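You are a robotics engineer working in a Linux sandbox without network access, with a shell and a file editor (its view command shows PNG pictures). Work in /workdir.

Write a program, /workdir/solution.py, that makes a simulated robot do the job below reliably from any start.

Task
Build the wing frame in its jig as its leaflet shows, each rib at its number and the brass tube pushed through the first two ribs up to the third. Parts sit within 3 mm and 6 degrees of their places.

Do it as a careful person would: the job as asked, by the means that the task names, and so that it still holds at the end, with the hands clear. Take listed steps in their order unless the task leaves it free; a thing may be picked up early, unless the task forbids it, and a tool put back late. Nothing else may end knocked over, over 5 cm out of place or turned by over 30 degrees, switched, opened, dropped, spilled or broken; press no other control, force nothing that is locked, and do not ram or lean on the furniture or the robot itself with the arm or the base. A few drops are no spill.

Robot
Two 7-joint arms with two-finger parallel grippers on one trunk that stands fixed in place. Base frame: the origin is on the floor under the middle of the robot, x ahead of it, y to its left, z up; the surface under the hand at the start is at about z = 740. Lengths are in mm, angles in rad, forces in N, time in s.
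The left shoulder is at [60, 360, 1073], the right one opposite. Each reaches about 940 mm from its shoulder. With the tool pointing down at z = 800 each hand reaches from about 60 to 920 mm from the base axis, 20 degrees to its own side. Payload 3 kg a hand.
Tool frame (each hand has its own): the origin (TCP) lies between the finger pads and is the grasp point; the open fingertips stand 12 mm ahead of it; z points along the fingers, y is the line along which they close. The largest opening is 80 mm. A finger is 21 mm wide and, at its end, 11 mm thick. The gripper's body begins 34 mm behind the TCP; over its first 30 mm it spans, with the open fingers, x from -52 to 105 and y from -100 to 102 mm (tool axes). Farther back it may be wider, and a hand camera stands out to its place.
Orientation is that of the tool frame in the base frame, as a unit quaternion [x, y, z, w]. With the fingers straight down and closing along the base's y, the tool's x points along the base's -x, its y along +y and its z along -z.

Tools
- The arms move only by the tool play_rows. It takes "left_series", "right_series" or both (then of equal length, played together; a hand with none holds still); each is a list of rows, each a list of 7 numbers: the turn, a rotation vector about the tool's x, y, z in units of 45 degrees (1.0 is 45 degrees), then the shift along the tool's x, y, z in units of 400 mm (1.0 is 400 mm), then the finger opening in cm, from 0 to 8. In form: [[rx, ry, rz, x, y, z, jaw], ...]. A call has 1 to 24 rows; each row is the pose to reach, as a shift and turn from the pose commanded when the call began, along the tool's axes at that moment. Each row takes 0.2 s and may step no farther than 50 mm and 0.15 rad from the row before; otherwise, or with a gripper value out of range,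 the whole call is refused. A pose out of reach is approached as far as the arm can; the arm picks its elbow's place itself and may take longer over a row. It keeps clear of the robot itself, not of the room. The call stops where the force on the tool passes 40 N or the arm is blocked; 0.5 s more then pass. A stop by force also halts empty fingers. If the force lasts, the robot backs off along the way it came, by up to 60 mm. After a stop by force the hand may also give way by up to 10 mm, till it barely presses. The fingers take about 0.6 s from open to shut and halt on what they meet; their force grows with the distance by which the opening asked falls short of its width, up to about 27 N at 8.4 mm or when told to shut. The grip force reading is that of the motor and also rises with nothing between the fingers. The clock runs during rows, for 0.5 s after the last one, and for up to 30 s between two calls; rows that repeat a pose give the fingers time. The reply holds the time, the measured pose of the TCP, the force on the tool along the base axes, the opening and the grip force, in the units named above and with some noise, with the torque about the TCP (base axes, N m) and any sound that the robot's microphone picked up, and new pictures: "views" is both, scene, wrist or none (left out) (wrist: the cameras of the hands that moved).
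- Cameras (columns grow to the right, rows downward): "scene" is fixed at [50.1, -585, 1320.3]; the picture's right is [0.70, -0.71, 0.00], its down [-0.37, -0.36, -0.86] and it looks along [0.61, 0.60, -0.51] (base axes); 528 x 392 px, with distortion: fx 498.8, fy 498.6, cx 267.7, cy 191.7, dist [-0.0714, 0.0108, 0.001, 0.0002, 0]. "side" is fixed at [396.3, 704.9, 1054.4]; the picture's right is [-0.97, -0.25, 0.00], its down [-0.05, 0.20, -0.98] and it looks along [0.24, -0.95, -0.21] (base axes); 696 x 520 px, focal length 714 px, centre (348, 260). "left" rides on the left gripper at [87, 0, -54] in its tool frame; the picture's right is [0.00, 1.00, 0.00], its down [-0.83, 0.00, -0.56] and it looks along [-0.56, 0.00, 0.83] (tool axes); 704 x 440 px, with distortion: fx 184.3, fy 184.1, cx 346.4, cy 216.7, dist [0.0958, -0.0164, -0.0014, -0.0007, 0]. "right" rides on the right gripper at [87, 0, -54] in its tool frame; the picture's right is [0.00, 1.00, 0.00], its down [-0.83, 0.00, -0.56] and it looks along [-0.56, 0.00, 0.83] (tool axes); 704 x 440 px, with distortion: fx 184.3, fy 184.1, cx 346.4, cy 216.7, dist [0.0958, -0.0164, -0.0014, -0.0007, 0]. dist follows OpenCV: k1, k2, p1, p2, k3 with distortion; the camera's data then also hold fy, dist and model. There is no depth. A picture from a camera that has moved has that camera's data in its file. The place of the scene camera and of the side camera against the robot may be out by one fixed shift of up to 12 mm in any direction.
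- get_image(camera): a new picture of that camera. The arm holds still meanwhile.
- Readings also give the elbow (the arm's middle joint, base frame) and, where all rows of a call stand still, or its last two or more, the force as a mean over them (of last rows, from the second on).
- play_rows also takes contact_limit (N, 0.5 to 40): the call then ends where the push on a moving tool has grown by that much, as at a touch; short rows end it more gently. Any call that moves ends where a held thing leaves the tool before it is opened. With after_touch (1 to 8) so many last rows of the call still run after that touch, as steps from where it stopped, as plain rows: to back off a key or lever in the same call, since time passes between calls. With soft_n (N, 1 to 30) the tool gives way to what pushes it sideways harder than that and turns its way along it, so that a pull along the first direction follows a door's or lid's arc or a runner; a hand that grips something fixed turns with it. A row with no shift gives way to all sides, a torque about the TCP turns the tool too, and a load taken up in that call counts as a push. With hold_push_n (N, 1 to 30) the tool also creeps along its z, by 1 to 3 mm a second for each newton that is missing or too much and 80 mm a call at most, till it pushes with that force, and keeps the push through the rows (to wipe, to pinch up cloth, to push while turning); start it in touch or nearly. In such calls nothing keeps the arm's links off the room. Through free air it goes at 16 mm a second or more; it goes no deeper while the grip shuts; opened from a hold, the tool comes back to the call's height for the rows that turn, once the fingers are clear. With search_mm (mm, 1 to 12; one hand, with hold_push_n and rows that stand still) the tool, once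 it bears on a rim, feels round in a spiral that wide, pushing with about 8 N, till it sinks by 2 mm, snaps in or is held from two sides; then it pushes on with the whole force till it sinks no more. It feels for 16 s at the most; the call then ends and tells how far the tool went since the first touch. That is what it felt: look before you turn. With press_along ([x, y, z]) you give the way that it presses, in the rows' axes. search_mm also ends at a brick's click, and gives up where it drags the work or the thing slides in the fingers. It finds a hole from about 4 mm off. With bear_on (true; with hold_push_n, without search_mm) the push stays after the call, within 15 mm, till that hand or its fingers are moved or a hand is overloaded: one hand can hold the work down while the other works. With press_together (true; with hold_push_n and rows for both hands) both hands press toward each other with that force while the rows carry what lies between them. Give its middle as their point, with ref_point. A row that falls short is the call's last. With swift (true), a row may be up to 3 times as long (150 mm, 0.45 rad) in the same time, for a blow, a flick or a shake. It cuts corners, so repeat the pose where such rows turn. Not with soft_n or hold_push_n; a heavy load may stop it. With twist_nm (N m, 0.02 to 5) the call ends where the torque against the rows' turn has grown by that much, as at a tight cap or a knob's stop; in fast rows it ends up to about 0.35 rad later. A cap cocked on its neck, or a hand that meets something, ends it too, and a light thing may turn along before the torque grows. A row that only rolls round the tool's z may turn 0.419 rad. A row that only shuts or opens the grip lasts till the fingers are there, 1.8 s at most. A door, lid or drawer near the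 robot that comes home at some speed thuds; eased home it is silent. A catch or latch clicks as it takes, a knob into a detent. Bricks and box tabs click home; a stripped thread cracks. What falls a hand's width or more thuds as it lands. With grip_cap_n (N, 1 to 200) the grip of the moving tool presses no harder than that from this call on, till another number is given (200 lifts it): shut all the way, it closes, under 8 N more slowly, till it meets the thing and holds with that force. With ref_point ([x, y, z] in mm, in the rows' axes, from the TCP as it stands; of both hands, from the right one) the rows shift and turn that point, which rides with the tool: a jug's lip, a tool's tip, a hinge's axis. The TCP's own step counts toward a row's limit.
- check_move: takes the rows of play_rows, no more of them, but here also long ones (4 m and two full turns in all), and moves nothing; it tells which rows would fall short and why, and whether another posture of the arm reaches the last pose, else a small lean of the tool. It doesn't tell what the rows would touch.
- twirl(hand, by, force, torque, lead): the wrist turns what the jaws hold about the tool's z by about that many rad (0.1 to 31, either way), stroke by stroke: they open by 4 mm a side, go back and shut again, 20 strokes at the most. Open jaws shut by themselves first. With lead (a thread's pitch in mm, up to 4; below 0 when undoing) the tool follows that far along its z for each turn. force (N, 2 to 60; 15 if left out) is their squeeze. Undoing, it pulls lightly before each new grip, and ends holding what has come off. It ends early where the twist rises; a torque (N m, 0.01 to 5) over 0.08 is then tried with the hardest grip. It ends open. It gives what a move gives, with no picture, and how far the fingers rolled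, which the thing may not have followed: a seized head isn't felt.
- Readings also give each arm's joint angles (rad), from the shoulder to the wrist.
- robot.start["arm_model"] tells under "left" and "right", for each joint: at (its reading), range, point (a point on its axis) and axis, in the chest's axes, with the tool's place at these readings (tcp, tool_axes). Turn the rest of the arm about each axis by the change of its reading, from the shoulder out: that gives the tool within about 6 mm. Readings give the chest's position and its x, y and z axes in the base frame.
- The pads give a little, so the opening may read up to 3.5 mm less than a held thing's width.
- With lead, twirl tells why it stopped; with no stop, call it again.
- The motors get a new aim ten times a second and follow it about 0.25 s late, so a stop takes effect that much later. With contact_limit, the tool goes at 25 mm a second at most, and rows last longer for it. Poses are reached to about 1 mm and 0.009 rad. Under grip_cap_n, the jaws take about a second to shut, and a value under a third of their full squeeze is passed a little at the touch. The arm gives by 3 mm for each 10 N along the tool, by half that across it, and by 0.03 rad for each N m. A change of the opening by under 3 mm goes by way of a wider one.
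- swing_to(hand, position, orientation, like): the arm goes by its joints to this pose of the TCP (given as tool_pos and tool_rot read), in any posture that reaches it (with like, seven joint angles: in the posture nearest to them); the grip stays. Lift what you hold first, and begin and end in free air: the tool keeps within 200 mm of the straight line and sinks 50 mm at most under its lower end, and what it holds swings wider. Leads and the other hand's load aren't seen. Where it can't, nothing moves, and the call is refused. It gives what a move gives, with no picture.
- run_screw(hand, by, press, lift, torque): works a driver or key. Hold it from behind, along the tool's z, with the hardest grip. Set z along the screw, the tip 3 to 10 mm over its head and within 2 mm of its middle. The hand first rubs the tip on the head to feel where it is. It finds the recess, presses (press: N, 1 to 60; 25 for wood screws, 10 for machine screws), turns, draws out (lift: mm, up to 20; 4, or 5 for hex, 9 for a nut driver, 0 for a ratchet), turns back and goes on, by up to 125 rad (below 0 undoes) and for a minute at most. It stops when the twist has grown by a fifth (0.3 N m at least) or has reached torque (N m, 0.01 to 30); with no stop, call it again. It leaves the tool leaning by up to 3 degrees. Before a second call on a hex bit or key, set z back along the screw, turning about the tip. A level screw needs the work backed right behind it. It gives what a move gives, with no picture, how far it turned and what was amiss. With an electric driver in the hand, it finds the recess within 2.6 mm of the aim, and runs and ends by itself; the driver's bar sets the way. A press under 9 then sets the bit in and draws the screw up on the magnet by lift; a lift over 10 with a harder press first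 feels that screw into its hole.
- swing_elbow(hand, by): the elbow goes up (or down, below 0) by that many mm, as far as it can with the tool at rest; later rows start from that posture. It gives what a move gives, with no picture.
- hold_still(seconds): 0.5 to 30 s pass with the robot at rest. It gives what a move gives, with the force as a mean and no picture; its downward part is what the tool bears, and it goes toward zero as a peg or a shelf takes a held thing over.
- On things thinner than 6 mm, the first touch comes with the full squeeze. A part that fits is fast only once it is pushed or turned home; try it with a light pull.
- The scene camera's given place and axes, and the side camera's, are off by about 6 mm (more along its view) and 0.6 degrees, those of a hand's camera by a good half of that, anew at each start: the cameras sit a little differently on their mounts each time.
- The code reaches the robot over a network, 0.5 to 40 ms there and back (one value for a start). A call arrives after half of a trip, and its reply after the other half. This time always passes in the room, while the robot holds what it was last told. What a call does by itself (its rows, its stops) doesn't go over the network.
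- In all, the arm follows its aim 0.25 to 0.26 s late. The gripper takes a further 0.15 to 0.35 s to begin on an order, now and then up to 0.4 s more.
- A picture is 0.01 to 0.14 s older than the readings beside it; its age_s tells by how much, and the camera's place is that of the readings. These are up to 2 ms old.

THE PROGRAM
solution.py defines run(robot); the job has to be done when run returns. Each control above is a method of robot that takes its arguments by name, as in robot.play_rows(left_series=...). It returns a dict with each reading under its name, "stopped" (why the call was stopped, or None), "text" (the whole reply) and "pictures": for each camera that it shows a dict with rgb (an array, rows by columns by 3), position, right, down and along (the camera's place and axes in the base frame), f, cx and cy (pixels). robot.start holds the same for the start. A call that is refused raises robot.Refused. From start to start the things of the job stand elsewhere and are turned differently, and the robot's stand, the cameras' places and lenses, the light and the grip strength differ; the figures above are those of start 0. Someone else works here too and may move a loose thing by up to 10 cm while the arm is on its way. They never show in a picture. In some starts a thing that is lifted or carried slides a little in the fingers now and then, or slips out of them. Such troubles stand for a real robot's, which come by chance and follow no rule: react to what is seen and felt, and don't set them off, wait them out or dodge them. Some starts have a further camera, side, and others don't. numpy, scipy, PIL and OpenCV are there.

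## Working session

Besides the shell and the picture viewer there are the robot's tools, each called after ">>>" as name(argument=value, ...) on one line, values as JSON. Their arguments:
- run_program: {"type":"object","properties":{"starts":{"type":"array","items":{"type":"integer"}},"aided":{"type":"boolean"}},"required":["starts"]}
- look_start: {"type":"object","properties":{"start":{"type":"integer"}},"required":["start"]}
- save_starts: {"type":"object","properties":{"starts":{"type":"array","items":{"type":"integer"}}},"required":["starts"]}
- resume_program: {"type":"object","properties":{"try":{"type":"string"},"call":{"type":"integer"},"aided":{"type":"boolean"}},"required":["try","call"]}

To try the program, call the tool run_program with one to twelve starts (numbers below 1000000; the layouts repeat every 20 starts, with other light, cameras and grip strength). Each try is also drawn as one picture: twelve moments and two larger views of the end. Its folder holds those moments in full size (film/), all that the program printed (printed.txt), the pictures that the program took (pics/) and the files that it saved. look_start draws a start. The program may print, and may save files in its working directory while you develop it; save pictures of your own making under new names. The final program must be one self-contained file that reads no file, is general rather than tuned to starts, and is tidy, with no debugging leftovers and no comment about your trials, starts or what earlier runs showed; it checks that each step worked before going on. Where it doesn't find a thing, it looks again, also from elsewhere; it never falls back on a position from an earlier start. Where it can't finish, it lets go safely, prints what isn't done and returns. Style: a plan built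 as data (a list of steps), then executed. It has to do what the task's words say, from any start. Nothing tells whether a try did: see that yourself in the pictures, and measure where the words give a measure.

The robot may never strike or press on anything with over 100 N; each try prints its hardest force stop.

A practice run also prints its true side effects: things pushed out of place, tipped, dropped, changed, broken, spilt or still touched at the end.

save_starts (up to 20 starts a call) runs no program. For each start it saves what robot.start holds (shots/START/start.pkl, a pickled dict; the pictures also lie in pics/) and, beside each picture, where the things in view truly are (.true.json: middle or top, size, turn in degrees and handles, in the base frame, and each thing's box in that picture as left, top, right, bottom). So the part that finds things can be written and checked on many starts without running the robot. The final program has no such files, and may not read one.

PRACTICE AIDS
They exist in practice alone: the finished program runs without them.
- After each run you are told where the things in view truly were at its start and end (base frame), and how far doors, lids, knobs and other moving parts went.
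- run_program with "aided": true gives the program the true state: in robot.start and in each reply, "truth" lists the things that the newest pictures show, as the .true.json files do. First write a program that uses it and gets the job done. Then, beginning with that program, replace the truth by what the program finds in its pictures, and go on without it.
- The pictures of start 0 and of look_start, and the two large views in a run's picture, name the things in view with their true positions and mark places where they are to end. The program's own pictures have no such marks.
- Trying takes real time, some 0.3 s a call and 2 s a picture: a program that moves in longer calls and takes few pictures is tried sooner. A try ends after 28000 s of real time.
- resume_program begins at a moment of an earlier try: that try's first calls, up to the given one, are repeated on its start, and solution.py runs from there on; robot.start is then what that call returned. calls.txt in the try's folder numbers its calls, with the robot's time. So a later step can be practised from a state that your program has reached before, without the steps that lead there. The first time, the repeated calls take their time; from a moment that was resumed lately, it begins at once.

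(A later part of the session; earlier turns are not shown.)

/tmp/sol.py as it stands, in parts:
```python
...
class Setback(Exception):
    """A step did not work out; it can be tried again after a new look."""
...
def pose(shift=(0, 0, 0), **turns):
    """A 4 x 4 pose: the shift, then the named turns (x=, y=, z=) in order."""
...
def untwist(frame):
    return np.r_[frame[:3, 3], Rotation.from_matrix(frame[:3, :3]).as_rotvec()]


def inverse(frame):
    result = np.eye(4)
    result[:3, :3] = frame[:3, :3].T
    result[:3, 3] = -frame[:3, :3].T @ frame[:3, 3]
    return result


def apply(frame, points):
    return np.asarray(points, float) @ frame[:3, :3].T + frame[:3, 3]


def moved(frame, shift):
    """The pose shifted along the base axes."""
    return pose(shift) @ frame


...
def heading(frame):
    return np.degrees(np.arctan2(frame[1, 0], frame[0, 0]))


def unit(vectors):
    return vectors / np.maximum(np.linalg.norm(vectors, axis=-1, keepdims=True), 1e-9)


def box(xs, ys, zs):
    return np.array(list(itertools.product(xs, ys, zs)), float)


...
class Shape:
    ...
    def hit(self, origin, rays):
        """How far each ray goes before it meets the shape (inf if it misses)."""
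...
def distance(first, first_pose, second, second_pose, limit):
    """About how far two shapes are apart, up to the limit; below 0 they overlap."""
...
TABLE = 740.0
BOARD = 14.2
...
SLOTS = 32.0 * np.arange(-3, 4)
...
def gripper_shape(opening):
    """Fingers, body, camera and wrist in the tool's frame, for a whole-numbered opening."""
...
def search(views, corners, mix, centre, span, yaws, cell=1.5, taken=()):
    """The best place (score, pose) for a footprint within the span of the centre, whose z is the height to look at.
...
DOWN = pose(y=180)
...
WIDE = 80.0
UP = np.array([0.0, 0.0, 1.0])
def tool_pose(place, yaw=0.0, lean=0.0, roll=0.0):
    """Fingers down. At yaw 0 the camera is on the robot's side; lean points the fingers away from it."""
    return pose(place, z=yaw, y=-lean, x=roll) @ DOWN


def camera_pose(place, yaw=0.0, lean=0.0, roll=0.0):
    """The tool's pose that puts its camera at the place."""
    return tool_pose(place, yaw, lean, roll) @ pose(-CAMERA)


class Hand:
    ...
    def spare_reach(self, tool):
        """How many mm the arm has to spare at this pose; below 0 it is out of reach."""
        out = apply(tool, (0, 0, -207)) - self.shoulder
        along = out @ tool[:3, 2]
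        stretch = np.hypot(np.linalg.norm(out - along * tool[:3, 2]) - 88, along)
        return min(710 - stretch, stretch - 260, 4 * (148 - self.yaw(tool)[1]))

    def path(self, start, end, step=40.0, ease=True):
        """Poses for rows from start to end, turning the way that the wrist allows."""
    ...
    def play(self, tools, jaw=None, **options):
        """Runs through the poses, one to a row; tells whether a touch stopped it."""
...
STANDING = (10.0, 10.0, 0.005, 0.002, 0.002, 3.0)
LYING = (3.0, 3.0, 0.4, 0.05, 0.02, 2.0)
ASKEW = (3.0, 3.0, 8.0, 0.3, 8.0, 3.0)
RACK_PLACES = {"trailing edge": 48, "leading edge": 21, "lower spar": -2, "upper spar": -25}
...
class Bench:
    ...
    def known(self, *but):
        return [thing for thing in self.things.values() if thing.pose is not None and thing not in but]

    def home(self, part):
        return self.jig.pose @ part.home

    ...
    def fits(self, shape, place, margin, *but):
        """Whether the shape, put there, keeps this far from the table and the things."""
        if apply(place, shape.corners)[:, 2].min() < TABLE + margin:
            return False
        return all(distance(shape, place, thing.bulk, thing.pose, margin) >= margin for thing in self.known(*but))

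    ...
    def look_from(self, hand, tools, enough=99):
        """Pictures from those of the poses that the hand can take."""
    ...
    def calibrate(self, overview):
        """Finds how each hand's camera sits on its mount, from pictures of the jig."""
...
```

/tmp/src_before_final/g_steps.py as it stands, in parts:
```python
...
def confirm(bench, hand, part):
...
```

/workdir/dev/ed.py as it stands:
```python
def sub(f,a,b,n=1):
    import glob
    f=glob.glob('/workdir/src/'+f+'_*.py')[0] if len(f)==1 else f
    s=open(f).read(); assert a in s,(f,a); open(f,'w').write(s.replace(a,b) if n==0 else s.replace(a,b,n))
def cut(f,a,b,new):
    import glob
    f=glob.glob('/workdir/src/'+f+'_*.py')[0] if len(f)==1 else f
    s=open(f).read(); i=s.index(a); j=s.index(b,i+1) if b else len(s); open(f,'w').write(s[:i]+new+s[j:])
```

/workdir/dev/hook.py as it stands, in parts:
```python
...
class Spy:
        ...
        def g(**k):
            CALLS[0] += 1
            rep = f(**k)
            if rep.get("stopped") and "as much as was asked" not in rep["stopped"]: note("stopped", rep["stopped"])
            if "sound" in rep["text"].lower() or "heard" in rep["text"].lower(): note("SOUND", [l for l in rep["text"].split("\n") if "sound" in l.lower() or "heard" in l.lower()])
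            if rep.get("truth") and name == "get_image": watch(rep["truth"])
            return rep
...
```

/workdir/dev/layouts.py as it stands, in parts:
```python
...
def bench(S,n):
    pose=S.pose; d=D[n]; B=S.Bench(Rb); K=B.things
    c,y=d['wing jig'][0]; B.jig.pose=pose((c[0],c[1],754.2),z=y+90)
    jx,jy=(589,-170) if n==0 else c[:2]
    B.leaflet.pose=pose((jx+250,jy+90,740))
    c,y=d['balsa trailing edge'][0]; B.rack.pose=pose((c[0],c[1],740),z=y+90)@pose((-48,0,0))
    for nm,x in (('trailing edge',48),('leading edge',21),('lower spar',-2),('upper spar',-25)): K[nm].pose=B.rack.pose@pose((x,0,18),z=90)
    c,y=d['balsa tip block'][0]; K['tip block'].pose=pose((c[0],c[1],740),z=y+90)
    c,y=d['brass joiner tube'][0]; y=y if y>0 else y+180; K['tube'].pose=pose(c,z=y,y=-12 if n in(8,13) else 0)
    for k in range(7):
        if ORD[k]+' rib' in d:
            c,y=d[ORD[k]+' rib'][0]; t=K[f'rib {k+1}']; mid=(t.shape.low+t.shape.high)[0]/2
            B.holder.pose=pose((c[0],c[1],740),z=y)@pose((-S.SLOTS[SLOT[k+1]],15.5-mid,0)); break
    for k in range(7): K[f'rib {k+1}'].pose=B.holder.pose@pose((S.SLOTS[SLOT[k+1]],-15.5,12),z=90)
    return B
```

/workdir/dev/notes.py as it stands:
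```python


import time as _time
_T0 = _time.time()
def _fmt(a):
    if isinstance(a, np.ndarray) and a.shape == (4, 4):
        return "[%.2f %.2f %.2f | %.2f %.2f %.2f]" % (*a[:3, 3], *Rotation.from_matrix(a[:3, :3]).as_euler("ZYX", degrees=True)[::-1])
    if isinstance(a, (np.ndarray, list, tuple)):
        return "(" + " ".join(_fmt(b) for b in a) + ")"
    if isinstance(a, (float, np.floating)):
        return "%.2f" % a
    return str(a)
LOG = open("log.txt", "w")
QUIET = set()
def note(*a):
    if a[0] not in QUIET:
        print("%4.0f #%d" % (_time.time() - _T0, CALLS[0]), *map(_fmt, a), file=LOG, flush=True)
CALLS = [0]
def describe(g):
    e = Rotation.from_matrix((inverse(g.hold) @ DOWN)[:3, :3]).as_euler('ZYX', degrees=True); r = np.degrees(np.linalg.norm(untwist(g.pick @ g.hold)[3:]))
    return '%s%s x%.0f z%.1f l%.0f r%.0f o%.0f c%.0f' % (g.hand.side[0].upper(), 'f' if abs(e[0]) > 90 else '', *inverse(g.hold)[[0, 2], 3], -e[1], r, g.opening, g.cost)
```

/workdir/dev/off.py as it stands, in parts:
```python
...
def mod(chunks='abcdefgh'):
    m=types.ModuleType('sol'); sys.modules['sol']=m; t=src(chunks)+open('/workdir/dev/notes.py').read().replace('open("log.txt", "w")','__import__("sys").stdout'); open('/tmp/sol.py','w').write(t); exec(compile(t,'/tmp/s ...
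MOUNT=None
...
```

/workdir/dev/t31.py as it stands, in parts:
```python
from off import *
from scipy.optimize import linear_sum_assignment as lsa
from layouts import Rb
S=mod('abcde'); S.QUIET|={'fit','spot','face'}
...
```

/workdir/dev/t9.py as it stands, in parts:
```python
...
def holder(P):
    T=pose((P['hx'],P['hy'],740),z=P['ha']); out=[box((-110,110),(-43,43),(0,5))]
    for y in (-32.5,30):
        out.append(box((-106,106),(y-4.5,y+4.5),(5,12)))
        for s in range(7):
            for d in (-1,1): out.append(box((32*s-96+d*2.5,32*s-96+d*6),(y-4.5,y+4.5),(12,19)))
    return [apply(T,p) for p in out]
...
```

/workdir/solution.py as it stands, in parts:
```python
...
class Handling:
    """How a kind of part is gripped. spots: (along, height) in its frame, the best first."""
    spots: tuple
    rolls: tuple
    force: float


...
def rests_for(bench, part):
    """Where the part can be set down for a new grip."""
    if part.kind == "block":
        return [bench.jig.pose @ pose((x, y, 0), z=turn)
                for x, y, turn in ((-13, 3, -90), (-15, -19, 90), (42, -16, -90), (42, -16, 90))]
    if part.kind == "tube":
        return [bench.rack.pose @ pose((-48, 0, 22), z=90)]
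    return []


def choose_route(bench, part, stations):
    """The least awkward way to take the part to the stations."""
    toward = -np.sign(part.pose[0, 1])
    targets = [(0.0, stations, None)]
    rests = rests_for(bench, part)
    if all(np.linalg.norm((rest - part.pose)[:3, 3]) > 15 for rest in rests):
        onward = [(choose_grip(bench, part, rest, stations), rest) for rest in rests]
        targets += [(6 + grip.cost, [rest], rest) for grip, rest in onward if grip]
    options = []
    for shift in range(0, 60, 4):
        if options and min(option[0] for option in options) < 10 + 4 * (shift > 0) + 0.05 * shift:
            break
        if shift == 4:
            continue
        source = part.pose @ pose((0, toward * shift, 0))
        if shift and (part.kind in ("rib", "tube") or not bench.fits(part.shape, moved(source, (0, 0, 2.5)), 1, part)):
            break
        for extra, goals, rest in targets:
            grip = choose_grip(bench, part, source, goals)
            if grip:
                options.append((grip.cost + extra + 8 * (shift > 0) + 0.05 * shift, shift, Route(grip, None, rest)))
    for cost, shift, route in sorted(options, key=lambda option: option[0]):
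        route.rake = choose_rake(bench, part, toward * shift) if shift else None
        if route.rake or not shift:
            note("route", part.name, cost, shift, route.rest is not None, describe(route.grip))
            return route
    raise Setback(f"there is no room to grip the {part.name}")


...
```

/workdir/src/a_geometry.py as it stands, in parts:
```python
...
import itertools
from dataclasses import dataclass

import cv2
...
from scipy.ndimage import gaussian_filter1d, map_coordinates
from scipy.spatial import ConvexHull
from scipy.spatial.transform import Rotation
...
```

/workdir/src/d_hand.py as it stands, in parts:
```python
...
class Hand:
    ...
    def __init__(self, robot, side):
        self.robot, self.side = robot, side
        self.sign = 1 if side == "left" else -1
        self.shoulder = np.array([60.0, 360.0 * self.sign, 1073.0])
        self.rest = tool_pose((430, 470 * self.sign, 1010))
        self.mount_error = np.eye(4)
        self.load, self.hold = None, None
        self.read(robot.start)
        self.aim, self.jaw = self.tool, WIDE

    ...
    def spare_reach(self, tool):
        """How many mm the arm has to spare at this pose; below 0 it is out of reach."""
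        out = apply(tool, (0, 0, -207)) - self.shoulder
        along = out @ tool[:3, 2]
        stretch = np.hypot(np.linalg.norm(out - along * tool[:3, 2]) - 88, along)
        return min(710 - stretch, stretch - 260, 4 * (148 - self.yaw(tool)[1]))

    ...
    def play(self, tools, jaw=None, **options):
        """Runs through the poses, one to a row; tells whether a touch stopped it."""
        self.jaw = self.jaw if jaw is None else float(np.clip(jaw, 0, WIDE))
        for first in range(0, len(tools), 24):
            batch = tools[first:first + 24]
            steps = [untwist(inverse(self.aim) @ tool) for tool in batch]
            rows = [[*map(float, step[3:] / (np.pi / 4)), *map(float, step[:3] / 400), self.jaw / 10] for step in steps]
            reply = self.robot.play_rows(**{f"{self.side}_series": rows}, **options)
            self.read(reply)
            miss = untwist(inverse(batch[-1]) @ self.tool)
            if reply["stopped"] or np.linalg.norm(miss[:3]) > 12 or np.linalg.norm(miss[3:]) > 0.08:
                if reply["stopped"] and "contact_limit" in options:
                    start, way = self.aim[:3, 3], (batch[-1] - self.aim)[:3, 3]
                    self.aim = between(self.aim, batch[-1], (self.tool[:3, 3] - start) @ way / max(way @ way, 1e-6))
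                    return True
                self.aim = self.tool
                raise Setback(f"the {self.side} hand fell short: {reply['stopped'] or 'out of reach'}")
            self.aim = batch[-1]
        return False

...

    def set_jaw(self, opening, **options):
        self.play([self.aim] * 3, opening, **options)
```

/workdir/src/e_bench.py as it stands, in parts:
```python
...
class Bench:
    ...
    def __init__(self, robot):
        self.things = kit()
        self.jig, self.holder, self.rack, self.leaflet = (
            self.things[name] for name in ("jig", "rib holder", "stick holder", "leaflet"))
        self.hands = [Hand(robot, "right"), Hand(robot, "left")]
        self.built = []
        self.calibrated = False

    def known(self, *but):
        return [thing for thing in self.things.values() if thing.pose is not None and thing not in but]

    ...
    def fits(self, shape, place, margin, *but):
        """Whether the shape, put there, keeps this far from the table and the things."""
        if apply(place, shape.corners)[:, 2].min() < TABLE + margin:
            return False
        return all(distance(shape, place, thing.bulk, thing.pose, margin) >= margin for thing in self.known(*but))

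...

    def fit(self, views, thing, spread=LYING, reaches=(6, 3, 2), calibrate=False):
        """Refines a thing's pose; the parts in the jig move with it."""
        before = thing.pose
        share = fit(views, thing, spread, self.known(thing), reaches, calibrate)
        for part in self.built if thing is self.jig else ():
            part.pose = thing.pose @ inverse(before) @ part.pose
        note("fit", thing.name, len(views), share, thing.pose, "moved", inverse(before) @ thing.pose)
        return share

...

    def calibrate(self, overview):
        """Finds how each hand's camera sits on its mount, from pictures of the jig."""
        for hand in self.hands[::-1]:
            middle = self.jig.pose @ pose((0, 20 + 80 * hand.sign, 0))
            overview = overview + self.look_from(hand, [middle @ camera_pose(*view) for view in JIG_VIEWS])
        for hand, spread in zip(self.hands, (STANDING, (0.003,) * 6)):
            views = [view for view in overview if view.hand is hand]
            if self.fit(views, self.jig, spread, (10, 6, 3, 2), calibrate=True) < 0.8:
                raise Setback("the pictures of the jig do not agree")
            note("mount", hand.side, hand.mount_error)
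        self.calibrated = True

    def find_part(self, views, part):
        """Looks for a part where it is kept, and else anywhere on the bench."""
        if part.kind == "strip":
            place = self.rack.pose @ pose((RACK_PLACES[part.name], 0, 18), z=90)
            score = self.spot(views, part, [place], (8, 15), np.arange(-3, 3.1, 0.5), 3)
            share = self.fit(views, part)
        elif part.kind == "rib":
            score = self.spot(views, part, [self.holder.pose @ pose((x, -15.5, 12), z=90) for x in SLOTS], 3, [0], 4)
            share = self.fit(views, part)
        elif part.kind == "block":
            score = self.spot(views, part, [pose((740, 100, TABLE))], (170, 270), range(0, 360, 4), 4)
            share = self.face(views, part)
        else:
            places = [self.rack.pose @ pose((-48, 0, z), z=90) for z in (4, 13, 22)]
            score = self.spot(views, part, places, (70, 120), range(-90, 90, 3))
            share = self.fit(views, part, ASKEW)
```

```bash
cd /workdir/dev; python - <<'E'
from ed import *
sub('a','from dataclasses import dataclass\n','from dataclasses import dataclass, replace\n')
sub('a','from scipy.spatial import ConvexHull','from scipy.optimize import linear_sum_assignment\nfrom scipy.spatial import ConvexHull')
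sub('d','min(710 - stretch','min(713 - stretch')
sub('d','''        self.load, self.hold = None, None
''','''        # What it holds, that part's pose in the tool's frame, and the tool's pose where it was picked up.
        self.load = self.hold = self.origin = None
''')
sub('d','''            miss = untwist(inverse(batch[-1]) @ self.tool)
            if reply["stopped"] or''','''            miss = untwist(inverse(batch[-1]) @ self.tool)
            if reply["stopped"] or''')
cut('d','    def set_jaw','\n\n\n' if False else None,'''    def drag(self, shift, force=3.0):
        """Moves level by the shift while bearing down with the force."""
        tools = self.path(self.aim, moved(self.aim, shift), 1.5, ease=False)
        for first in range(0, len(tools), 12):
            sunk = (0, 0, (self.tool - tools[0])[2, 3])
            self.aim = moved(self.aim, (0, 0, (self.tool - self.aim)[2, 3]))
            self.play([moved(tool, sunk) for tool in tools[first:first + 12]],
                      hold_push_n=force, press_along=[*map(float, -UP @ self.aim[:3, :3])])
        self.aim = self.tool

    def set_jaw(self, opening, **options):
        self.play([self.aim] * 3, opening, **options)
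''')
sub('e','min() < TABLE + margin','min() < TABLE + min(margin, 0.8)')
cut('e','    def fit(self','    def calibrate','''    def place(self, thing, where):
        """Sets a thing's pose; the parts that are built move with the jig."""
        thing.pose = where
        for part in self.built if thing is self.jig else ():
            part.pose = self.home(part)

    def fit(self, views, thing, spread=LYING, reaches=(6, 3, 2), calibrate=False):
        """Refines a thing's pose; gives the share of its edges that the pictures confirm."""
        note("fit?", thing.name, thing.pose)
        share = fit(views, thing, spread, self.known(thing), reaches, calibrate) if views else 0.0
        self.place(thing, thing.pose)
        note("fit", thing.name, len(views), share, thing.pose)
        return share

    def spot(self, views, thing, places, span, turns, level=0.0, mix=(1, 0, 0), cell=1.5):
        """Searches round each of the places for the thing's footprint, and moves the thing to the best."""
        taken = [apply(other.pose, other.shape.corners) for other in self.known(thing)
                 if other.kind != "fixture" and thing.kind != "fixture"]
        found = []
        for place in places:
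            lying = moved(place, -place[:3, 3])
            score, best = search(views, apply(pose(z=-heading(place)) @ lying, thing.bulk.corners), mix,
                                 place[:3, 3] + (0, 0, level), span, heading(place) + np.asarray(turns), cell, taken)
            found.append((score, moved(best, (0, 0, -level)) @ pose(z=-heading(place)) @ lying))
        score, best = max(found, key=lambda item: item[0])
        self.place(thing, best)
        note("spot", thing.name, score, thing.pose)
        return score

    def face(self, views, thing, spread=LYING, reaches=(8, 4, 2)):
        """Fits the thing as it is and turned end for end, and keeps the better."""
        middle = (thing.bulk.low + thing.bulk.high) * (1, 1, 0)
        results = []
        for start in (thing.pose, thing.pose @ pose(middle, z=180)):
            self.place(thing, start)
            results.append((self.fit(views, thing, spread, reaches), thing.pose))
        share, best = max(results, key=lambda item: item[0])
        self.place(thing, best)
        return share

    def survey(self):
        """Looks over the whole bench, each time from other places, and finds every thing anew."""
        shift = next(self.shifts)
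        views = []
        for hand in self.hands:
            views += self.look_from(hand, [camera_pose((680 - shift, y * hand.sign + shift, 1000), -90 * hand.sign, -22)
                                           for y in (285, 165, 45)])
        for thing in self.things.values():
            if thing.kind == "strip" and thing.pose is not None:
                self.rack_places[thing.name] = inverse(self.rack.pose) @ thing.pose
        for thing in self.things.values():
            thing.pose = None
        if not self.calibrated:
            self.find_fixtures(views, 0.0)
            self.calibrate(views)
        self.find_fixtures(views, 0.4)
        loose = [part for part in self.things.values() if part.kind != "fixture" and part not in self.built]
        self.find_ribs(views, [part for part in loose if part.kind == "rib"])
        for part in loose:
            self.find_part(views, part)
        for fixture in (self.rack, self.holder):
            self.fit(views, fixture, STANDING)

    def find_fixtures(self, views, least_share):
        score = self.spot(views, self.jig, [pose((650, -50, TABLE + BOARD))], (200, 300), range(-90, 90, 2), 0, (0, 0.5, 1), 3)
        if self.face(views, self.jig, STANDING, (10, 6, 3)) < least_share or score < 0.25:
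            raise Setback("the jig was not found")
        behind = pose(apply(self.jig.pose, (180, 0, -BOARD)))
        self.spot(views, self.rack, [behind], 120, range(-30, 31, 2), 4, (0.5, 1, 0), 2)
        self.fit(views, self.rack, STANDING)
        self.spot(views, self.holder, [pose((620, 150, TABLE))], (170, 230), range(-90, 90, 2), 5, (0.5, 1, 0), 2)
        self.fit(views, self.holder, STANDING)
        foot = box((0, 12), (-210, 210), (0, 1))
        self.leaflet.pose = search(views, foot, (0.3, 0, 1), apply(self.rack.pose, (80, 90, 0)), (100, 130), range(-15, 16), 2)[1]
        self.fit(views, self.leaflet, STANDING, (12, 8, 4, 2))

''')
sub('e','''        self.calibrated = False
''','''        self.calibrated = False
        self.shifts = itertools.cycle((0, 35, -25, 70))
        self.rack_places = {name: pose((x, 0, 18), z=90) for name, x in RACK_PLACES.items()}
''')
cut('e','    def find_part',None,'''    def find_ribs(self, views, ribs):
        """Tells by their lengths which rib stands in which slot of the holder."""
        if not ribs:
            return
        views = views + self.look_from(self.hands[1], [
            self.holder.pose @ camera_pose((x, 10, 170), 0, -15) for x in (-70, 0, 60)])
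        self.fit(views, self.holder, STANDING)
        choices = []
        for turn in (0, 180):
            slots = [self.holder.pose @ pose(z=turn) @ pose((x, -15.5, 12), z=90) for x in SLOTS]
            scores = np.array([[search(views, rib.shape.corners, (1, 0, 0), slot[:3, 3] + (0, 0, 4), 3, [heading(slot)])[0]
                                for slot in slots] for rib in ribs])
            pairs = linear_sum_assignment(scores, maximize=True)
            note("ribs", turn, pairs[1], scores[pairs])
            choices.append((scores[pairs].sum(), [slots[k] for k in pairs[1]]))
        for rib, slot in zip(ribs, max(choices, key=lambda choice: choice[0])[1]):
            rib.pose = slot

    def find_part(self, views, part):
        """Looks for a part where it is kept; its pose stays unknown if it is not there."""
        if part.kind == "strip":
            score = self.spot(views, part, [self.rack.pose @ self.rack_places[part.name]], (8, 15), np.arange(-3, 3.1, 0.5), 3)
            share = self.fit(views, part)
        elif part.kind == "rib":
            score = self.spot(views, part, [part.pose], 3, [0], 4)
            share = self.fit(views, part)
        elif part.kind == "block":
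            places = [pose((700, 50, z)) for z in (TABLE, TABLE + BOARD)]
            score = self.spot(views, part, places, (220, 330), range(0, 360, 4), 4)
            share = self.face(views, part)
        else:
            places = [self.rack.pose @ pose((-48, 0, z), z=90) for z in (4, 13, 22)]
            score = self.spot(views, part, places, (70, 120), range(-90, 90, 3))
            share = self.fit(views, part, ASKEW)
        note("found", part.name, score, share, part.pose)
        if score < 0.35 or share < 0.45:
            part.pose = None
''')
E
cat > ../src/f_grip.py <<'E'


# ---------------------------------------------------------------- choosing grips

@dataclass(frozen=True)
class Handling:
    """How a kind of part is gripped. spots: (along, height) in its frame, the best first."""
    spots: tuple
    rolls: tuple
    lean_cost: float
    force: float


HANDLING = {
    "block": Handling(((-3, 15), (-3, 18), (-17, 18), (12, 18), (-24, 18)), (0, 5, -5), 0.3, 12),
    "strip": Handling(((-54.8, 9.5), (-10.8, 9.5), (77.2, 9.5)), (0, 3, -3, 6, -6, 9, -9, 12, -12), 0.3, 20),
    "rib": Handling(((19.5, 19.5),), (0,), 0.3, 20),
    "tube": Handling(((18, 2), (16.5, 2), (24, 2), (18, 9), (24, 9), (30, 9), (8, 9), (0, 9)), (0, 5, -5), 1.0, 20),
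}
LEANS = (0, 8, -8, 16, -16, 24, -24)
# The room that is wished for between each finger and the part on the way down, the least first.
PLAYS = (1.2, 1.6, 2.5, 4.0, 6.0)
RELEASE = 4.0


@dataclass
class Grip:
    """hold: the part's pose in the tool's frame; rest: where it has to be set down for a better grip, if so."""
    hand: Hand
    hold: np.ndarray
    rest: np.ndarray
    cost: float
    tool: np.ndarray = None
    opening: float = 0.0


@dataclass
class Push:
    """Fingers that go to start and move a part by the shift: from behind it, or by bearing on its top."""
    hand: Hand
    start: np.ndarray
    shift: np.ndarray
    opening: float
    on_top: bool


@dataclass
class Route:
    """How a part is taken: by the grip from the source pose, after the push to there if need be."""
    source: np.ndarray
    grip: Grip
    push: Push


def width_of(part):
    return part.shape.high[1] - part.shape.low[1]


def serves(bench, part, hand, tool, stations):
    """Whether the hand, standing like the tool in the part's frame, can bring the part to all the stations."""
    releasing = gripper_shape(round(width_of(part) + RELEASE))
    return (all(hand.spare_reach(station @ tool) > 3 for station in stations)
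            and all(bench.fits(releasing, station @ tool, 0.8, part) for station in stations))


def grips_for(bench, part, goals):
    """The ways to hold the part that serve one of the goals: (cost, stations, rest), the best first."""
    handling, grips = HANDLING[part.kind], []
    for hand, (rank, (along, height)), flip, lean in itertools.product(
            bench.hands, enumerate(handling.spots), (0, 180), LEANS):
        tool = tool_pose((along, 0, height), flip, lean)
        for cost, stations, rest in goals:
            if serves(bench, part, hand, tool, stations):
                grips.append(Grip(hand, inverse(tool), rest, cost + 2.5 * rank + flip / 45 + handling.lean_cost * abs(lean)))
                break
    return grips


def best_grip(bench, part, source, grips):
    """The best of the grips for which there is room when the part lies at the source, or None."""
    half, options = part.shape.high[2] / 2, []
    for grip, roll in itertools.product(grips, HANDLING[part.kind].rolls):
        tool = source @ pose((0, 0, half), x=roll) @ moved(inverse(grip.hold), (0, 0, -half))
        spare = grip.hand.spare_reach(tool)
        if spare > 3:
            options.append(replace(grip, tool=tool, cost=grip.cost + 0.8 * abs(roll) + 0.3 * max(0, 25 - spare),
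                                   opening=width_of(part) + 2 * half * np.sin(np.radians(abs(roll)))))
    best = None
    for grip in sorted(options, key=lambda option: option.cost):
        if best and best.cost < grip.cost + 20 / PLAYS[-1]:
            break
        plays = list(itertools.takewhile(lambda play: bench.fits(
            gripper_shape(round(grip.opening + 2 * play)), grip.tool, min(0.7 * play, 3.0), part), PLAYS))
        if plays and (not best or grip.cost + 20 / plays[-1] < best.cost):
            best = replace(grip, opening=grip.opening + 2 * plays[-1], cost=grip.cost + 20 / plays[-1])
    return best


def has_room(bench, part, push):
    stops = [moved(push.start, push.shift * share) for share in np.linspace(0, 1, 6)]
    return (min(push.hand.spare_reach(stops[0]), push.hand.spare_reach(stops[-1])) > 3
            and all(bench.fits(gripper_shape(round(push.opening)), stop, 1.2, part) for stop in stops))


def on_tip(place, yaw, lean):
    """The tool's pose that has the lowest edge of its fingertips at the place."""
    return tool_pose(place, yaw, lean) @ pose((-10.9 * np.sign(lean), 0, -12))


def rakes(bench, strip, shift):
    """Ways to pull a strip sideways with the open fingers behind it."""
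    side, half = np.sign(shift @ strip.pose[:3, 1]), width_of(strip) / 2
    for lean, facing, hand, along, level in itertools.product(
            (1e-3, 8, 16, 20, 25, 30), (1, -1), bench.hands, (-25, 25, 0), (-1, 3, 5, 7)):
        def tool_at(back):
            return on_tip((along, -side * back, level), -90 * side * facing, lean * facing)
        if level < strip.shape.high[2] - 2 and hand.spare_reach(strip.pose @ tool_at(half + 4)) > 3:
            touch = next(back for back in np.arange(half + 8, -half, -0.5)
                         if distance(gripper_shape(round(WIDE)), tool_at(back - 0.5), strip.shape, np.eye(4), 1) <= 0)
            if touch > 0.7 * half:
                yield Push(hand, strip.pose @ tool_at(touch + 2), shift + 2 * unit(shift), WIDE, False)


def drags(bench, part, shift):
    """Ways to slide a part with the fingertips on its top."""
    above = apply(part.pose, (-8, -2, 0) if part.kind == "block" else (0, 0, 0)) + 100 * UP
    top = above - UP * part.shape.hit(apply(inverse(part.pose), above), -UP[None] @ part.pose[:3, :3])[0]
    for lean, hand in itertools.product((0, 10, -10, 20, -20, 28, -28, 35, -35), bench.hands):
        yaws = [heading(part.pose) + turn for turn in (90, -90, 0, 180)]
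        if part.kind == "strip":
            yield from (Push(hand, on_tip(top, yaw, lean), shift, WIDE, True) for yaw in yaws[:2])
        else:
            outward = np.degrees(np.arctan2(*(top - hand.shoulder)[1::-1]))
            yield from (Push(hand, on_tip(top, yaw, lean), shift, 0, True) for yaw in [outward, outward + 180] + yaws)


def choose_push(bench, part, shift):
    """A way to move the part by the shift, or None. Narrow strips would roll over if dragged."""
    ways = itertools.chain(rakes(bench, part, shift) if part.kind == "strip" else (),
                           drags(bench, part, shift) if part.kind != "strip" or width_of(part) > 10 else ())
    return next((push for push in ways if has_room(bench, part, push)), None)


def free_shifts(bench, part, way, step, far):
    """The shifts along the way by which the part can slide without meeting anything."""
    return list(itertools.takewhile(lambda shift: bench.fits(part.shape, moved(part.pose, shift + 1.8 * UP), 1, part),
                                    (way * length for length in np.arange(step, far, step))))


def forward(strip):
    """The level direction across the strip that points toward the robot."""
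    return unit(strip.pose[:3, 1] * (1, 1, 0)) * -np.sign(strip.pose[0, 1])


def shifts_for(bench, part):
    """The shifts by which the part could be pushed to a better place, the shortest first."""
    shifts = []
    if part.kind == "strip":
        shifts = free_shifts(bench, part, forward(part), 4, 60)[1:]
    elif part.kind == "block":
        for angle in range(90, 271, 30):
            shifts += free_shifts(bench, part, pose(z=angle)[:3, 0], 12, 100)
    elif part.kind == "tube" and part.pose[2, 3] < TABLE + 6:
        for sign in (1, -1):
            shifts += free_shifts(bench, part, sign * unit(part.pose[:3, 0] * (1, 1, 0)), 10, 150)
    return sorted(shifts, key=np.linalg.norm)


def rests_for(bench, part):
    """Where the part can be set down for a new grip."""
    rests = []
    if part.kind == "block":
        rests = [bench.jig.pose @ pose((x, y, 0), z=turn) for turn, x, ys in (
            (-90, -13, (3, -11, 18, -18)), (90, -15, (-19, 9, -6, 30, 23))) for y in ys]
    elif part.kind == "tube":
        rests = [bench.rack.pose @ pose((-48, y, 22), z=turn) for turn in (90, -90) for y in (0, -8, 8)]
    return [rest for rest in rests if bench.fits(part.shape, moved(rest, 1.8 * UP), 1, part)]


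def lies_of(part, where):
    """The poses in which the part looks the same as in this one."""
    return [where, where @ pose(z=180)] if part.kind == "tube" else [where]


def choose_route(bench, part, stations):
    """The least awkward way to take the part to the stations."""
    direct = grips_for(bench, part, [(0, stations, None)])
    goals = []
    for rest in rests_for(bench, part):
        onward = [best_grip(bench, part, lie, direct) for lie in lies_of(part, rest)]
        if any(onward):
            goals.append((6 + min(grip.cost for grip in onward if grip), [rest], rest))
    grips = direct + grips_for(bench, part, sorted(goals, key=lambda goal: goal[0]))
    routes = []
    for shift in [np.zeros(3)] + shifts_for(bench, part):
        effort = 6 * shift.any() + 0.08 * np.linalg.norm(shift)
        if routes and min(route[0] for route in routes) < effort + 6:
            break
        for source in lies_of(part, moved(part.pose, shift)):
            grip = best_grip(bench, part, source, grips)
            if grip:
                routes.append((grip.cost + effort, shift, source, grip))
    for cost, shift, source, grip in sorted(routes, key=lambda route: route[0]):
        push = choose_push(bench, part, shift) if shift.any() else None
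        if push or not shift.any():
            note("route", part.name, cost, describe(grip, source), push and describe_push(push))
            return Route(source, grip, push)
    raise Setback(f"there is no room to grip the {part.name}")
E
python - <<'E'
from ed import *
cut('/workdir/dev/notes.py','def describe',None,'''def describe(g, source):
    e = Rotation.from_matrix((inverse(g.hold) @ DOWN)[:3, :3]).as_euler('ZYX', degrees=True); r = np.degrees(np.linalg.norm(untwist(inverse(source) @ g.tool @ g.hold)[3:]))
    return '%s%s x%.0f z%.1f l%.0f r%.0f o%.0f c%.0f%s' % (g.hand.side[0].upper(), 'f' if abs(e[0]) > 90 else '', *inverse(g.hold)[[0, 2], 3], -e[1], r, g.opening, g.cost, '' if g.rest is None else ' REST')
def describe_push(p):
    e = Rotation.from_matrix((p.start @ DOWN)[:3, :3]).as_euler('ZYX', degrees=True)
    return '%s:%s y%.0f l%.0f by(%.0f %.0f)' % ('drag' if p.on_top else 'rake', p.hand.side[0].upper(), e[0], -e[1], *p.shift[:2])
QUIET.add("fit?")
''')
E
cat > t18.py <<'E'
from layouts import *
S=mod('abcdef'); pose=S.pose
out=[]
S.note=lambda *a: out.append(' '.join(map(S._fmt,a[1:])))
for n in map(int,sys.argv[1:]):
    B=bench(S,n); K=B.things; t0=time.time(); out.clear()
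    for nm in ['tip block','lower spar','leading edge','trailing edge',*[f'rib {k}' for k in range(1,8)],'upper spar','tube']:
        p=K[nm]; home=B.jig.pose@p.home
        st=[home] if nm!='tube' else [home@pose((x,0,0)) for x in (42,95)]
        if nm=='trailing edge': K['upper spar'].pose=K['upper spar'].pose@pose((0,10,0))
        if nm[:3] in os.environ.get('W','tip lea tra tub'):
            try:
                for _ in range(5):
                    r=S.choose_route(B,p,st)
                    if r.push: p.pose=r.source
                    elif r.grip.rest is not None: p.pose=r.grip.rest
                    else: break
            except S.Setback as e: out.append('FAIL '+nm)
        p.pose=home; B.built.append(p)
    print(n,'%.0fs'%(time.time()-t0),re.sub(r'\.\d\d|None|tip |ing edge| r0| l0| z9.5','',' | '.join(out)),flush=True)
E
(W='tip tra tub' python t18.py 0 1 2 3 4 5 6 7 8 9 > /tmp/a.txt &  W='tip tra tub' python t18.py 10 11 12 13 14 15 16 17 18 19 > /tmp/b.txt; wait); cat /tmp/a.txt /tmp/b.txt | cut -c1-520
```

```text
0 19s block 39 Lf x-17 z18.0 o42 c31 REST drag:L y-16 by(-12 21) | block 31 Lf x-17 z18.0 o42 c31 REST  | block 13 R x-17 z18.0 o35 c13  | trail 17 R x-55 r6 o29 c8 drag:R y0 by(-48 0) | trail 8 R x-55 r6 o29 c8  | tube 8 R x18 z2.0 o13 c8 
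1 8s block 14 Lf x-3 z15.0 l-8 o42 c15  | trail 21 R x-55 r6 o29 c12 drag:R y180 l-35 by(-48 0) | trail 11 R x-55 r6 o29 c12  | tube 31 Lf x18 z9.0 o20 c15 drag:L y-179 by(-2 130) | tube 14 Lf x18 z9.0 o20 c15 
2 11s block 11 R x-3 z15.0 o42 c3 drag:R y31 by(-21 12) | block 3 R x-3 z15.0 o42 c3  | trail 17 R x-55 r6 o29 c8 drag:R y0 by(-48 0) | trail 8 R x-55 r6 o29 c8  | tube 8 R x18 z2.0 o13 c8 
3 8s block 32 Lf x-17 z18.0 o42 c33 REST  | block 13 R x-17 z18.0 o35 c13  | trail 15 R x-55 r3 o28 c6 rake:R y-0 l20 by(-46 0) | trail 5 R x-55 r3 o28 c6  | tube 12 R x18 z2.0 o11 c12 
4 13s block 14 R x-3 z15.0 l8 o42 c6 drag:L y-22 by(-36 0) | block 5 R x-3 z15.0 l8 o42 c6  | trail 17 R x-55 r3 o24 c7 drag:R y2 by(-52 -2) | trail 7 R x-55 r3 o24 c7  | tube 8 R x18 z2.0 o13 c8 
5 9s block 14 L x-3 z15.0 l8 o42 c7 drag:L y-12 by(0 24) | block 6 L x-3 z15.0 l8 o42 c7  | trail 17 R x-55 r3 o24 c7 rake:R y-178 l-30 by(-54 -2) | trail 7 R x-55 r3 o24 c7  | tube 3 R x18 z2.0 o20 c3 
6 10s block 12 L x-3 z15.0 o38 c5 drag:L y-14 by(-21 12) | block 5 L x-3 z15.0 o38 c5  | trail 15 R x-55 r3 o28 c6 rake:R y-2 l20 by(-46 2) | trail 5 R x-55 r3 o28 c6  | tube 8 R x18 z2.0 o13 c8 
7 9s block 17 R x-3 z15.0 l8 o42 c6 drag:L y-21 by(-36 -62) | block 6 R x-3 z15.0 l8 o42 c6  | trail 15 R x-55 r3 o28 c6 rake:R y2 l20 by(-50 -2) | trail 5 R x-55 r3 o28 c6  | tube 3 R x18 z2.0 o20 c3 
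8 11s block 19 Lf x-3 z15.0 l-8 o42 c10 drag:L y-14 by(-24 42) | block 9 Lf x-3 z15.0 l-8 o42 c10  | trail 15 R x-55 r3 o28 c6 rake:R y0 l16 by(-46 0) | trail 5 R x-55 r3 o28 c6  | tube 33 R x30 z9.0 l8 o11 c33 
9 11s block 18 R x-3 z15.0 o42 c6 drag:L y-21 l-0 by(-42 -73) | block 5 R x-3 z15.0 o42 c6  | trail 17 R x-55 r6 o29 c8 drag:R y0 by(-48 0) | trail 8 R x-55 r6 o29 c8  | tube 8 R x18 z2.0 o13 c8 
10 11s block 14 Lf x-3 z15.0 o42 c7 drag:L y-16 by(-12 0) | block 7 Lf x-3 z15.0 o42 c7  | trail 15 R x-55 r3 o28 c6 drag:R y-2 l20 by(-48 2) | trail 5 R x-55 r3 o28 c6  | tube 5 R x18 z2.0 o16 c5 
11 9s block 20 R x-17 z18.0 l24 o42 c21  | trail 15 R x-55 r3 o28 c6 rake:R y1 l8 by(-46 -1) | trail 5 R x-55 r3 o28 c6  | tube 7 R x18 z2.0 o20 c7 
12 9s block 40 R x-24 z18.0 l8 r5 o44 c26 drag:L y-20 l20 by(-48 -83) | block 25 R x-17 z18.0 l8 r5 o44 c19 drag:R y25 l20 by(-10 -6) | block 18 R x-17 z18.0 l8 r5 o44 c19  | trail 14 R x-55 r3 o28 c6 rake:R y-2 l16 by(-42 1) | trail 5 R x-55 r3 o28 c6  | tube 3 R x18 z2.0 o20 c3 
13 9s block 14 R x-3 z15.0 l8 o42 c6 drag:L y-24 l-0 by(-31 -18) | block 5 R x-3 z15.0 l8 o42 c6  | trail 17 R x-55 r6 o29 c8 drag:R y0 by(-48 0) | trail 8 R x-55 r6 o29 c8  | tube 10 R x18 z9.0 o20 c11 
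14 11s block 41 Lf x-17 z18.0 o42 c31 REST drag:L y-17 l10 by(-42 24) | block 31 Lf x-17 z18.0 o42 c31 REST  | block 13 R x-17 z18.0 o35 c13  | trail 17 R x-55 r3 o24 c7 drag:R y179 l-28 by(-52 1) | trail 7 R x-55 r3 o24 c7  | tube 3 R x18 z2.0 o20 c3 
15 9s block 14 Lf x-3 z15.0 o42 c7 drag:L y-14 by(0 12) | block 7 Lf x-3 z15.0 o42 c7  | trail 15 R x-55 r3 o28 c6 rake:R y1 l16 by(-46 -1) | trail 5 R x-55 r3 o28 c6  | tube 5 R x18 z2.0 o16 c5 
16 9s block 27 R x-17 z18.0 l8 r5 o44 c17 drag:R y-156 l-28 by(-42 -24) | block 17 R x-17 z18.0 l8 r5 o44 c17  | trail 17 R x-55 r6 o29 c8 drag:R y0 l20 by(-48 0) | trail 8 R x-55 r6 o29 c8  | FAIL tube
17 10s block 14 R x-3 z15.0 l8 o42 c6 drag:L y-22 by(-31 -18) | block 5 R x-3 z15.0 l8 o42 c6  | trail 15 R x-55 r3 o28 c6 rake:R y179 l-30 by(-50 1) | trail 5 R x-55 r3 o28 c6  | tube 12 R x18 z2.0 o11 c12 
18 13s block 16 Lf x-3 z15.0 o42 c7 drag:L y-15 l-0 by(0 36) | block 7 Lf x-3 z15.0 o42 c7  | trail 17 R x-55 r6 o29 c8 drag:R y0 by(-48 0) | trail 8 R x-55 r6 o29 c8  | tube 8 R x18 z2.0 o13 c8 
19 8s block 14 L x-3 z15.0 l8 o42 c6 drag:L y-8 l-0 by(-18 31) | block 5 L x-3 z15.0 l8 o42 c6  | trail 18 R x-55 r6 o29 c8 rake:R y-179 l-30 by(-50 -1) | trail 8 R x-55 r6 o29 c8  | tube 8 R x18 z2.0 o13 c8 
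```

```bash
cd /workdir/dev; python - <<'E'
from ed import *
sub('f','''        if part.kind == "strip":
            yield from (Push(hand, on_tip(top, yaw, lean), shift, WIDE, True) for yaw in yaws[:2])
        else:
            outward = np.degrees(np.arctan2(*(top - hand.shoulder)[1::-1]))
            yield from (Push(hand, on_tip(top, yaw, lean), shift, 0, True) for yaw in [outward, outward + 180] + yaws)
''','''        if part.kind != "strip":
            outward = np.degrees(np.arctan2(*(top - hand.shoulder)[1::-1]))
            yield from (Push(hand, on_tip(top, yaw, lean), shift, 0, True) for yaw in [outward, outward + 180] + yaws)
        elif lean:
            yield from (Push(hand, on_tip(top, yaw, lean), shift, WIDE, True) for yaw in yaws[:2])
''')
sub('f','effort = 6 * shift.any()','effort = 9 * shift.any()')
E
cat > t32.py <<'E'
from layouts import *
S=mod('abcdef'); pose=S.pose
B=bench(S,16); K=B.things
for p in K.values():
    if p.kind not in('fixture','tube'): p.pose=B.home(p); B.built.append(p)
p=K['tube']; st=[B.home(p)@pose((x,0,0)) for x in (42,95)]
G=S.grips_for(B,p,[(0,st,None)]); print([S.describe(S.replace(g,tool=S.inverse(g.hold)),np.eye(4)) for g in G][:12], len(G))
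for s in S.shifts_for(B,p):
    gs=[S.best_grip(B,p,l,G) for l in S.lies_of(p,S.moved(p.pose,s))]
    pu=S.choose_push(B,p,s)
    print(s,[g and g.cost for g in gs],pu and S.describe_push(pu))
E
python t32.py
```

```text
['R x18 z2.0 l0 r0 o0 c0', 'R x18 z2.0 l-8 r0 o0 c8', 'R x24 z2.0 l0 r0 o0 c5', 'R x24 z2.0 l8 r0 o0 c13', 'R x24 z2.0 l-8 r0 o0 c13', 'R x24 z2.0 l-16 r0 o0 c21', 'R x24 z2.0 l-24 r0 o0 c29', 'R x18 z9.0 l0 r0 o0 c8', 'R x18 z9.0 l8 r0 o0 c16', 'R x18 z9.0 l-8 r0 o0 c16', 'R x24 z9.0 l0 r0 o0 c10', 'R x24 z9.0 l8 r0 o0 c18'] 48
[0.7  9.98 0.  ] [None, None] drag:R y6 l0 by(1 10)
[-0.7  -9.98 -0.  ] [None, None] drag:R y6 l0 by(-1 -10)
[ 1.4  19.95  0.  ] [None, None] None
[ -1.4  -19.95  -0.  ] [None, None] drag:R y6 l0 by(-1 -20)
[ 2.09 29.93  0.  ] [None, None] None
[ -2.09 -29.93  -0.  ] [None, None] drag:R y6 l0 by(-2 -30)
[ 2.79 39.9   0.  ] [None, None] None
[ -2.79 -39.9   -0.  ] [None, None] drag:R y6 l0 by(-3 -40)
[ 3.49 49.88  0.  ] [None, None] None
[ -3.49 -49.88  -0.  ] [None, None] drag:R y6 l0 by(-3 -50)
[ 4.19 59.85  0.  ] [None, None] None
[ -4.19 -59.85  -0.  ] [None, None] drag:R y6 l0 by(-4 -60)
[ -4.88 -69.83  -0.  ] [None, None] drag:R y6 l0 by(-5 -70)
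[ -5.58 -79.81  -0.  ] [None, None] drag:R y6 l0 by(-6 -80)
[ -6.28 -89.78  -0.  ] [None, None] drag:R y6 l0 by(-6 -90)
[ -6.98 -99.76  -0.  ] [None, None] drag:R y176 l0 by(-7 -100)
[  -7.67 -109.73   -0.  ] [None, 20.5] None
[  -8.37 -119.71   -0.  ] [None, 13.333333333333334] None
[  -9.07 -129.68   -0.  ] [None, 10.833333333333334] None
[  -9.77 -139.66   -0.  ] [None, 10.833333333333334] None
```

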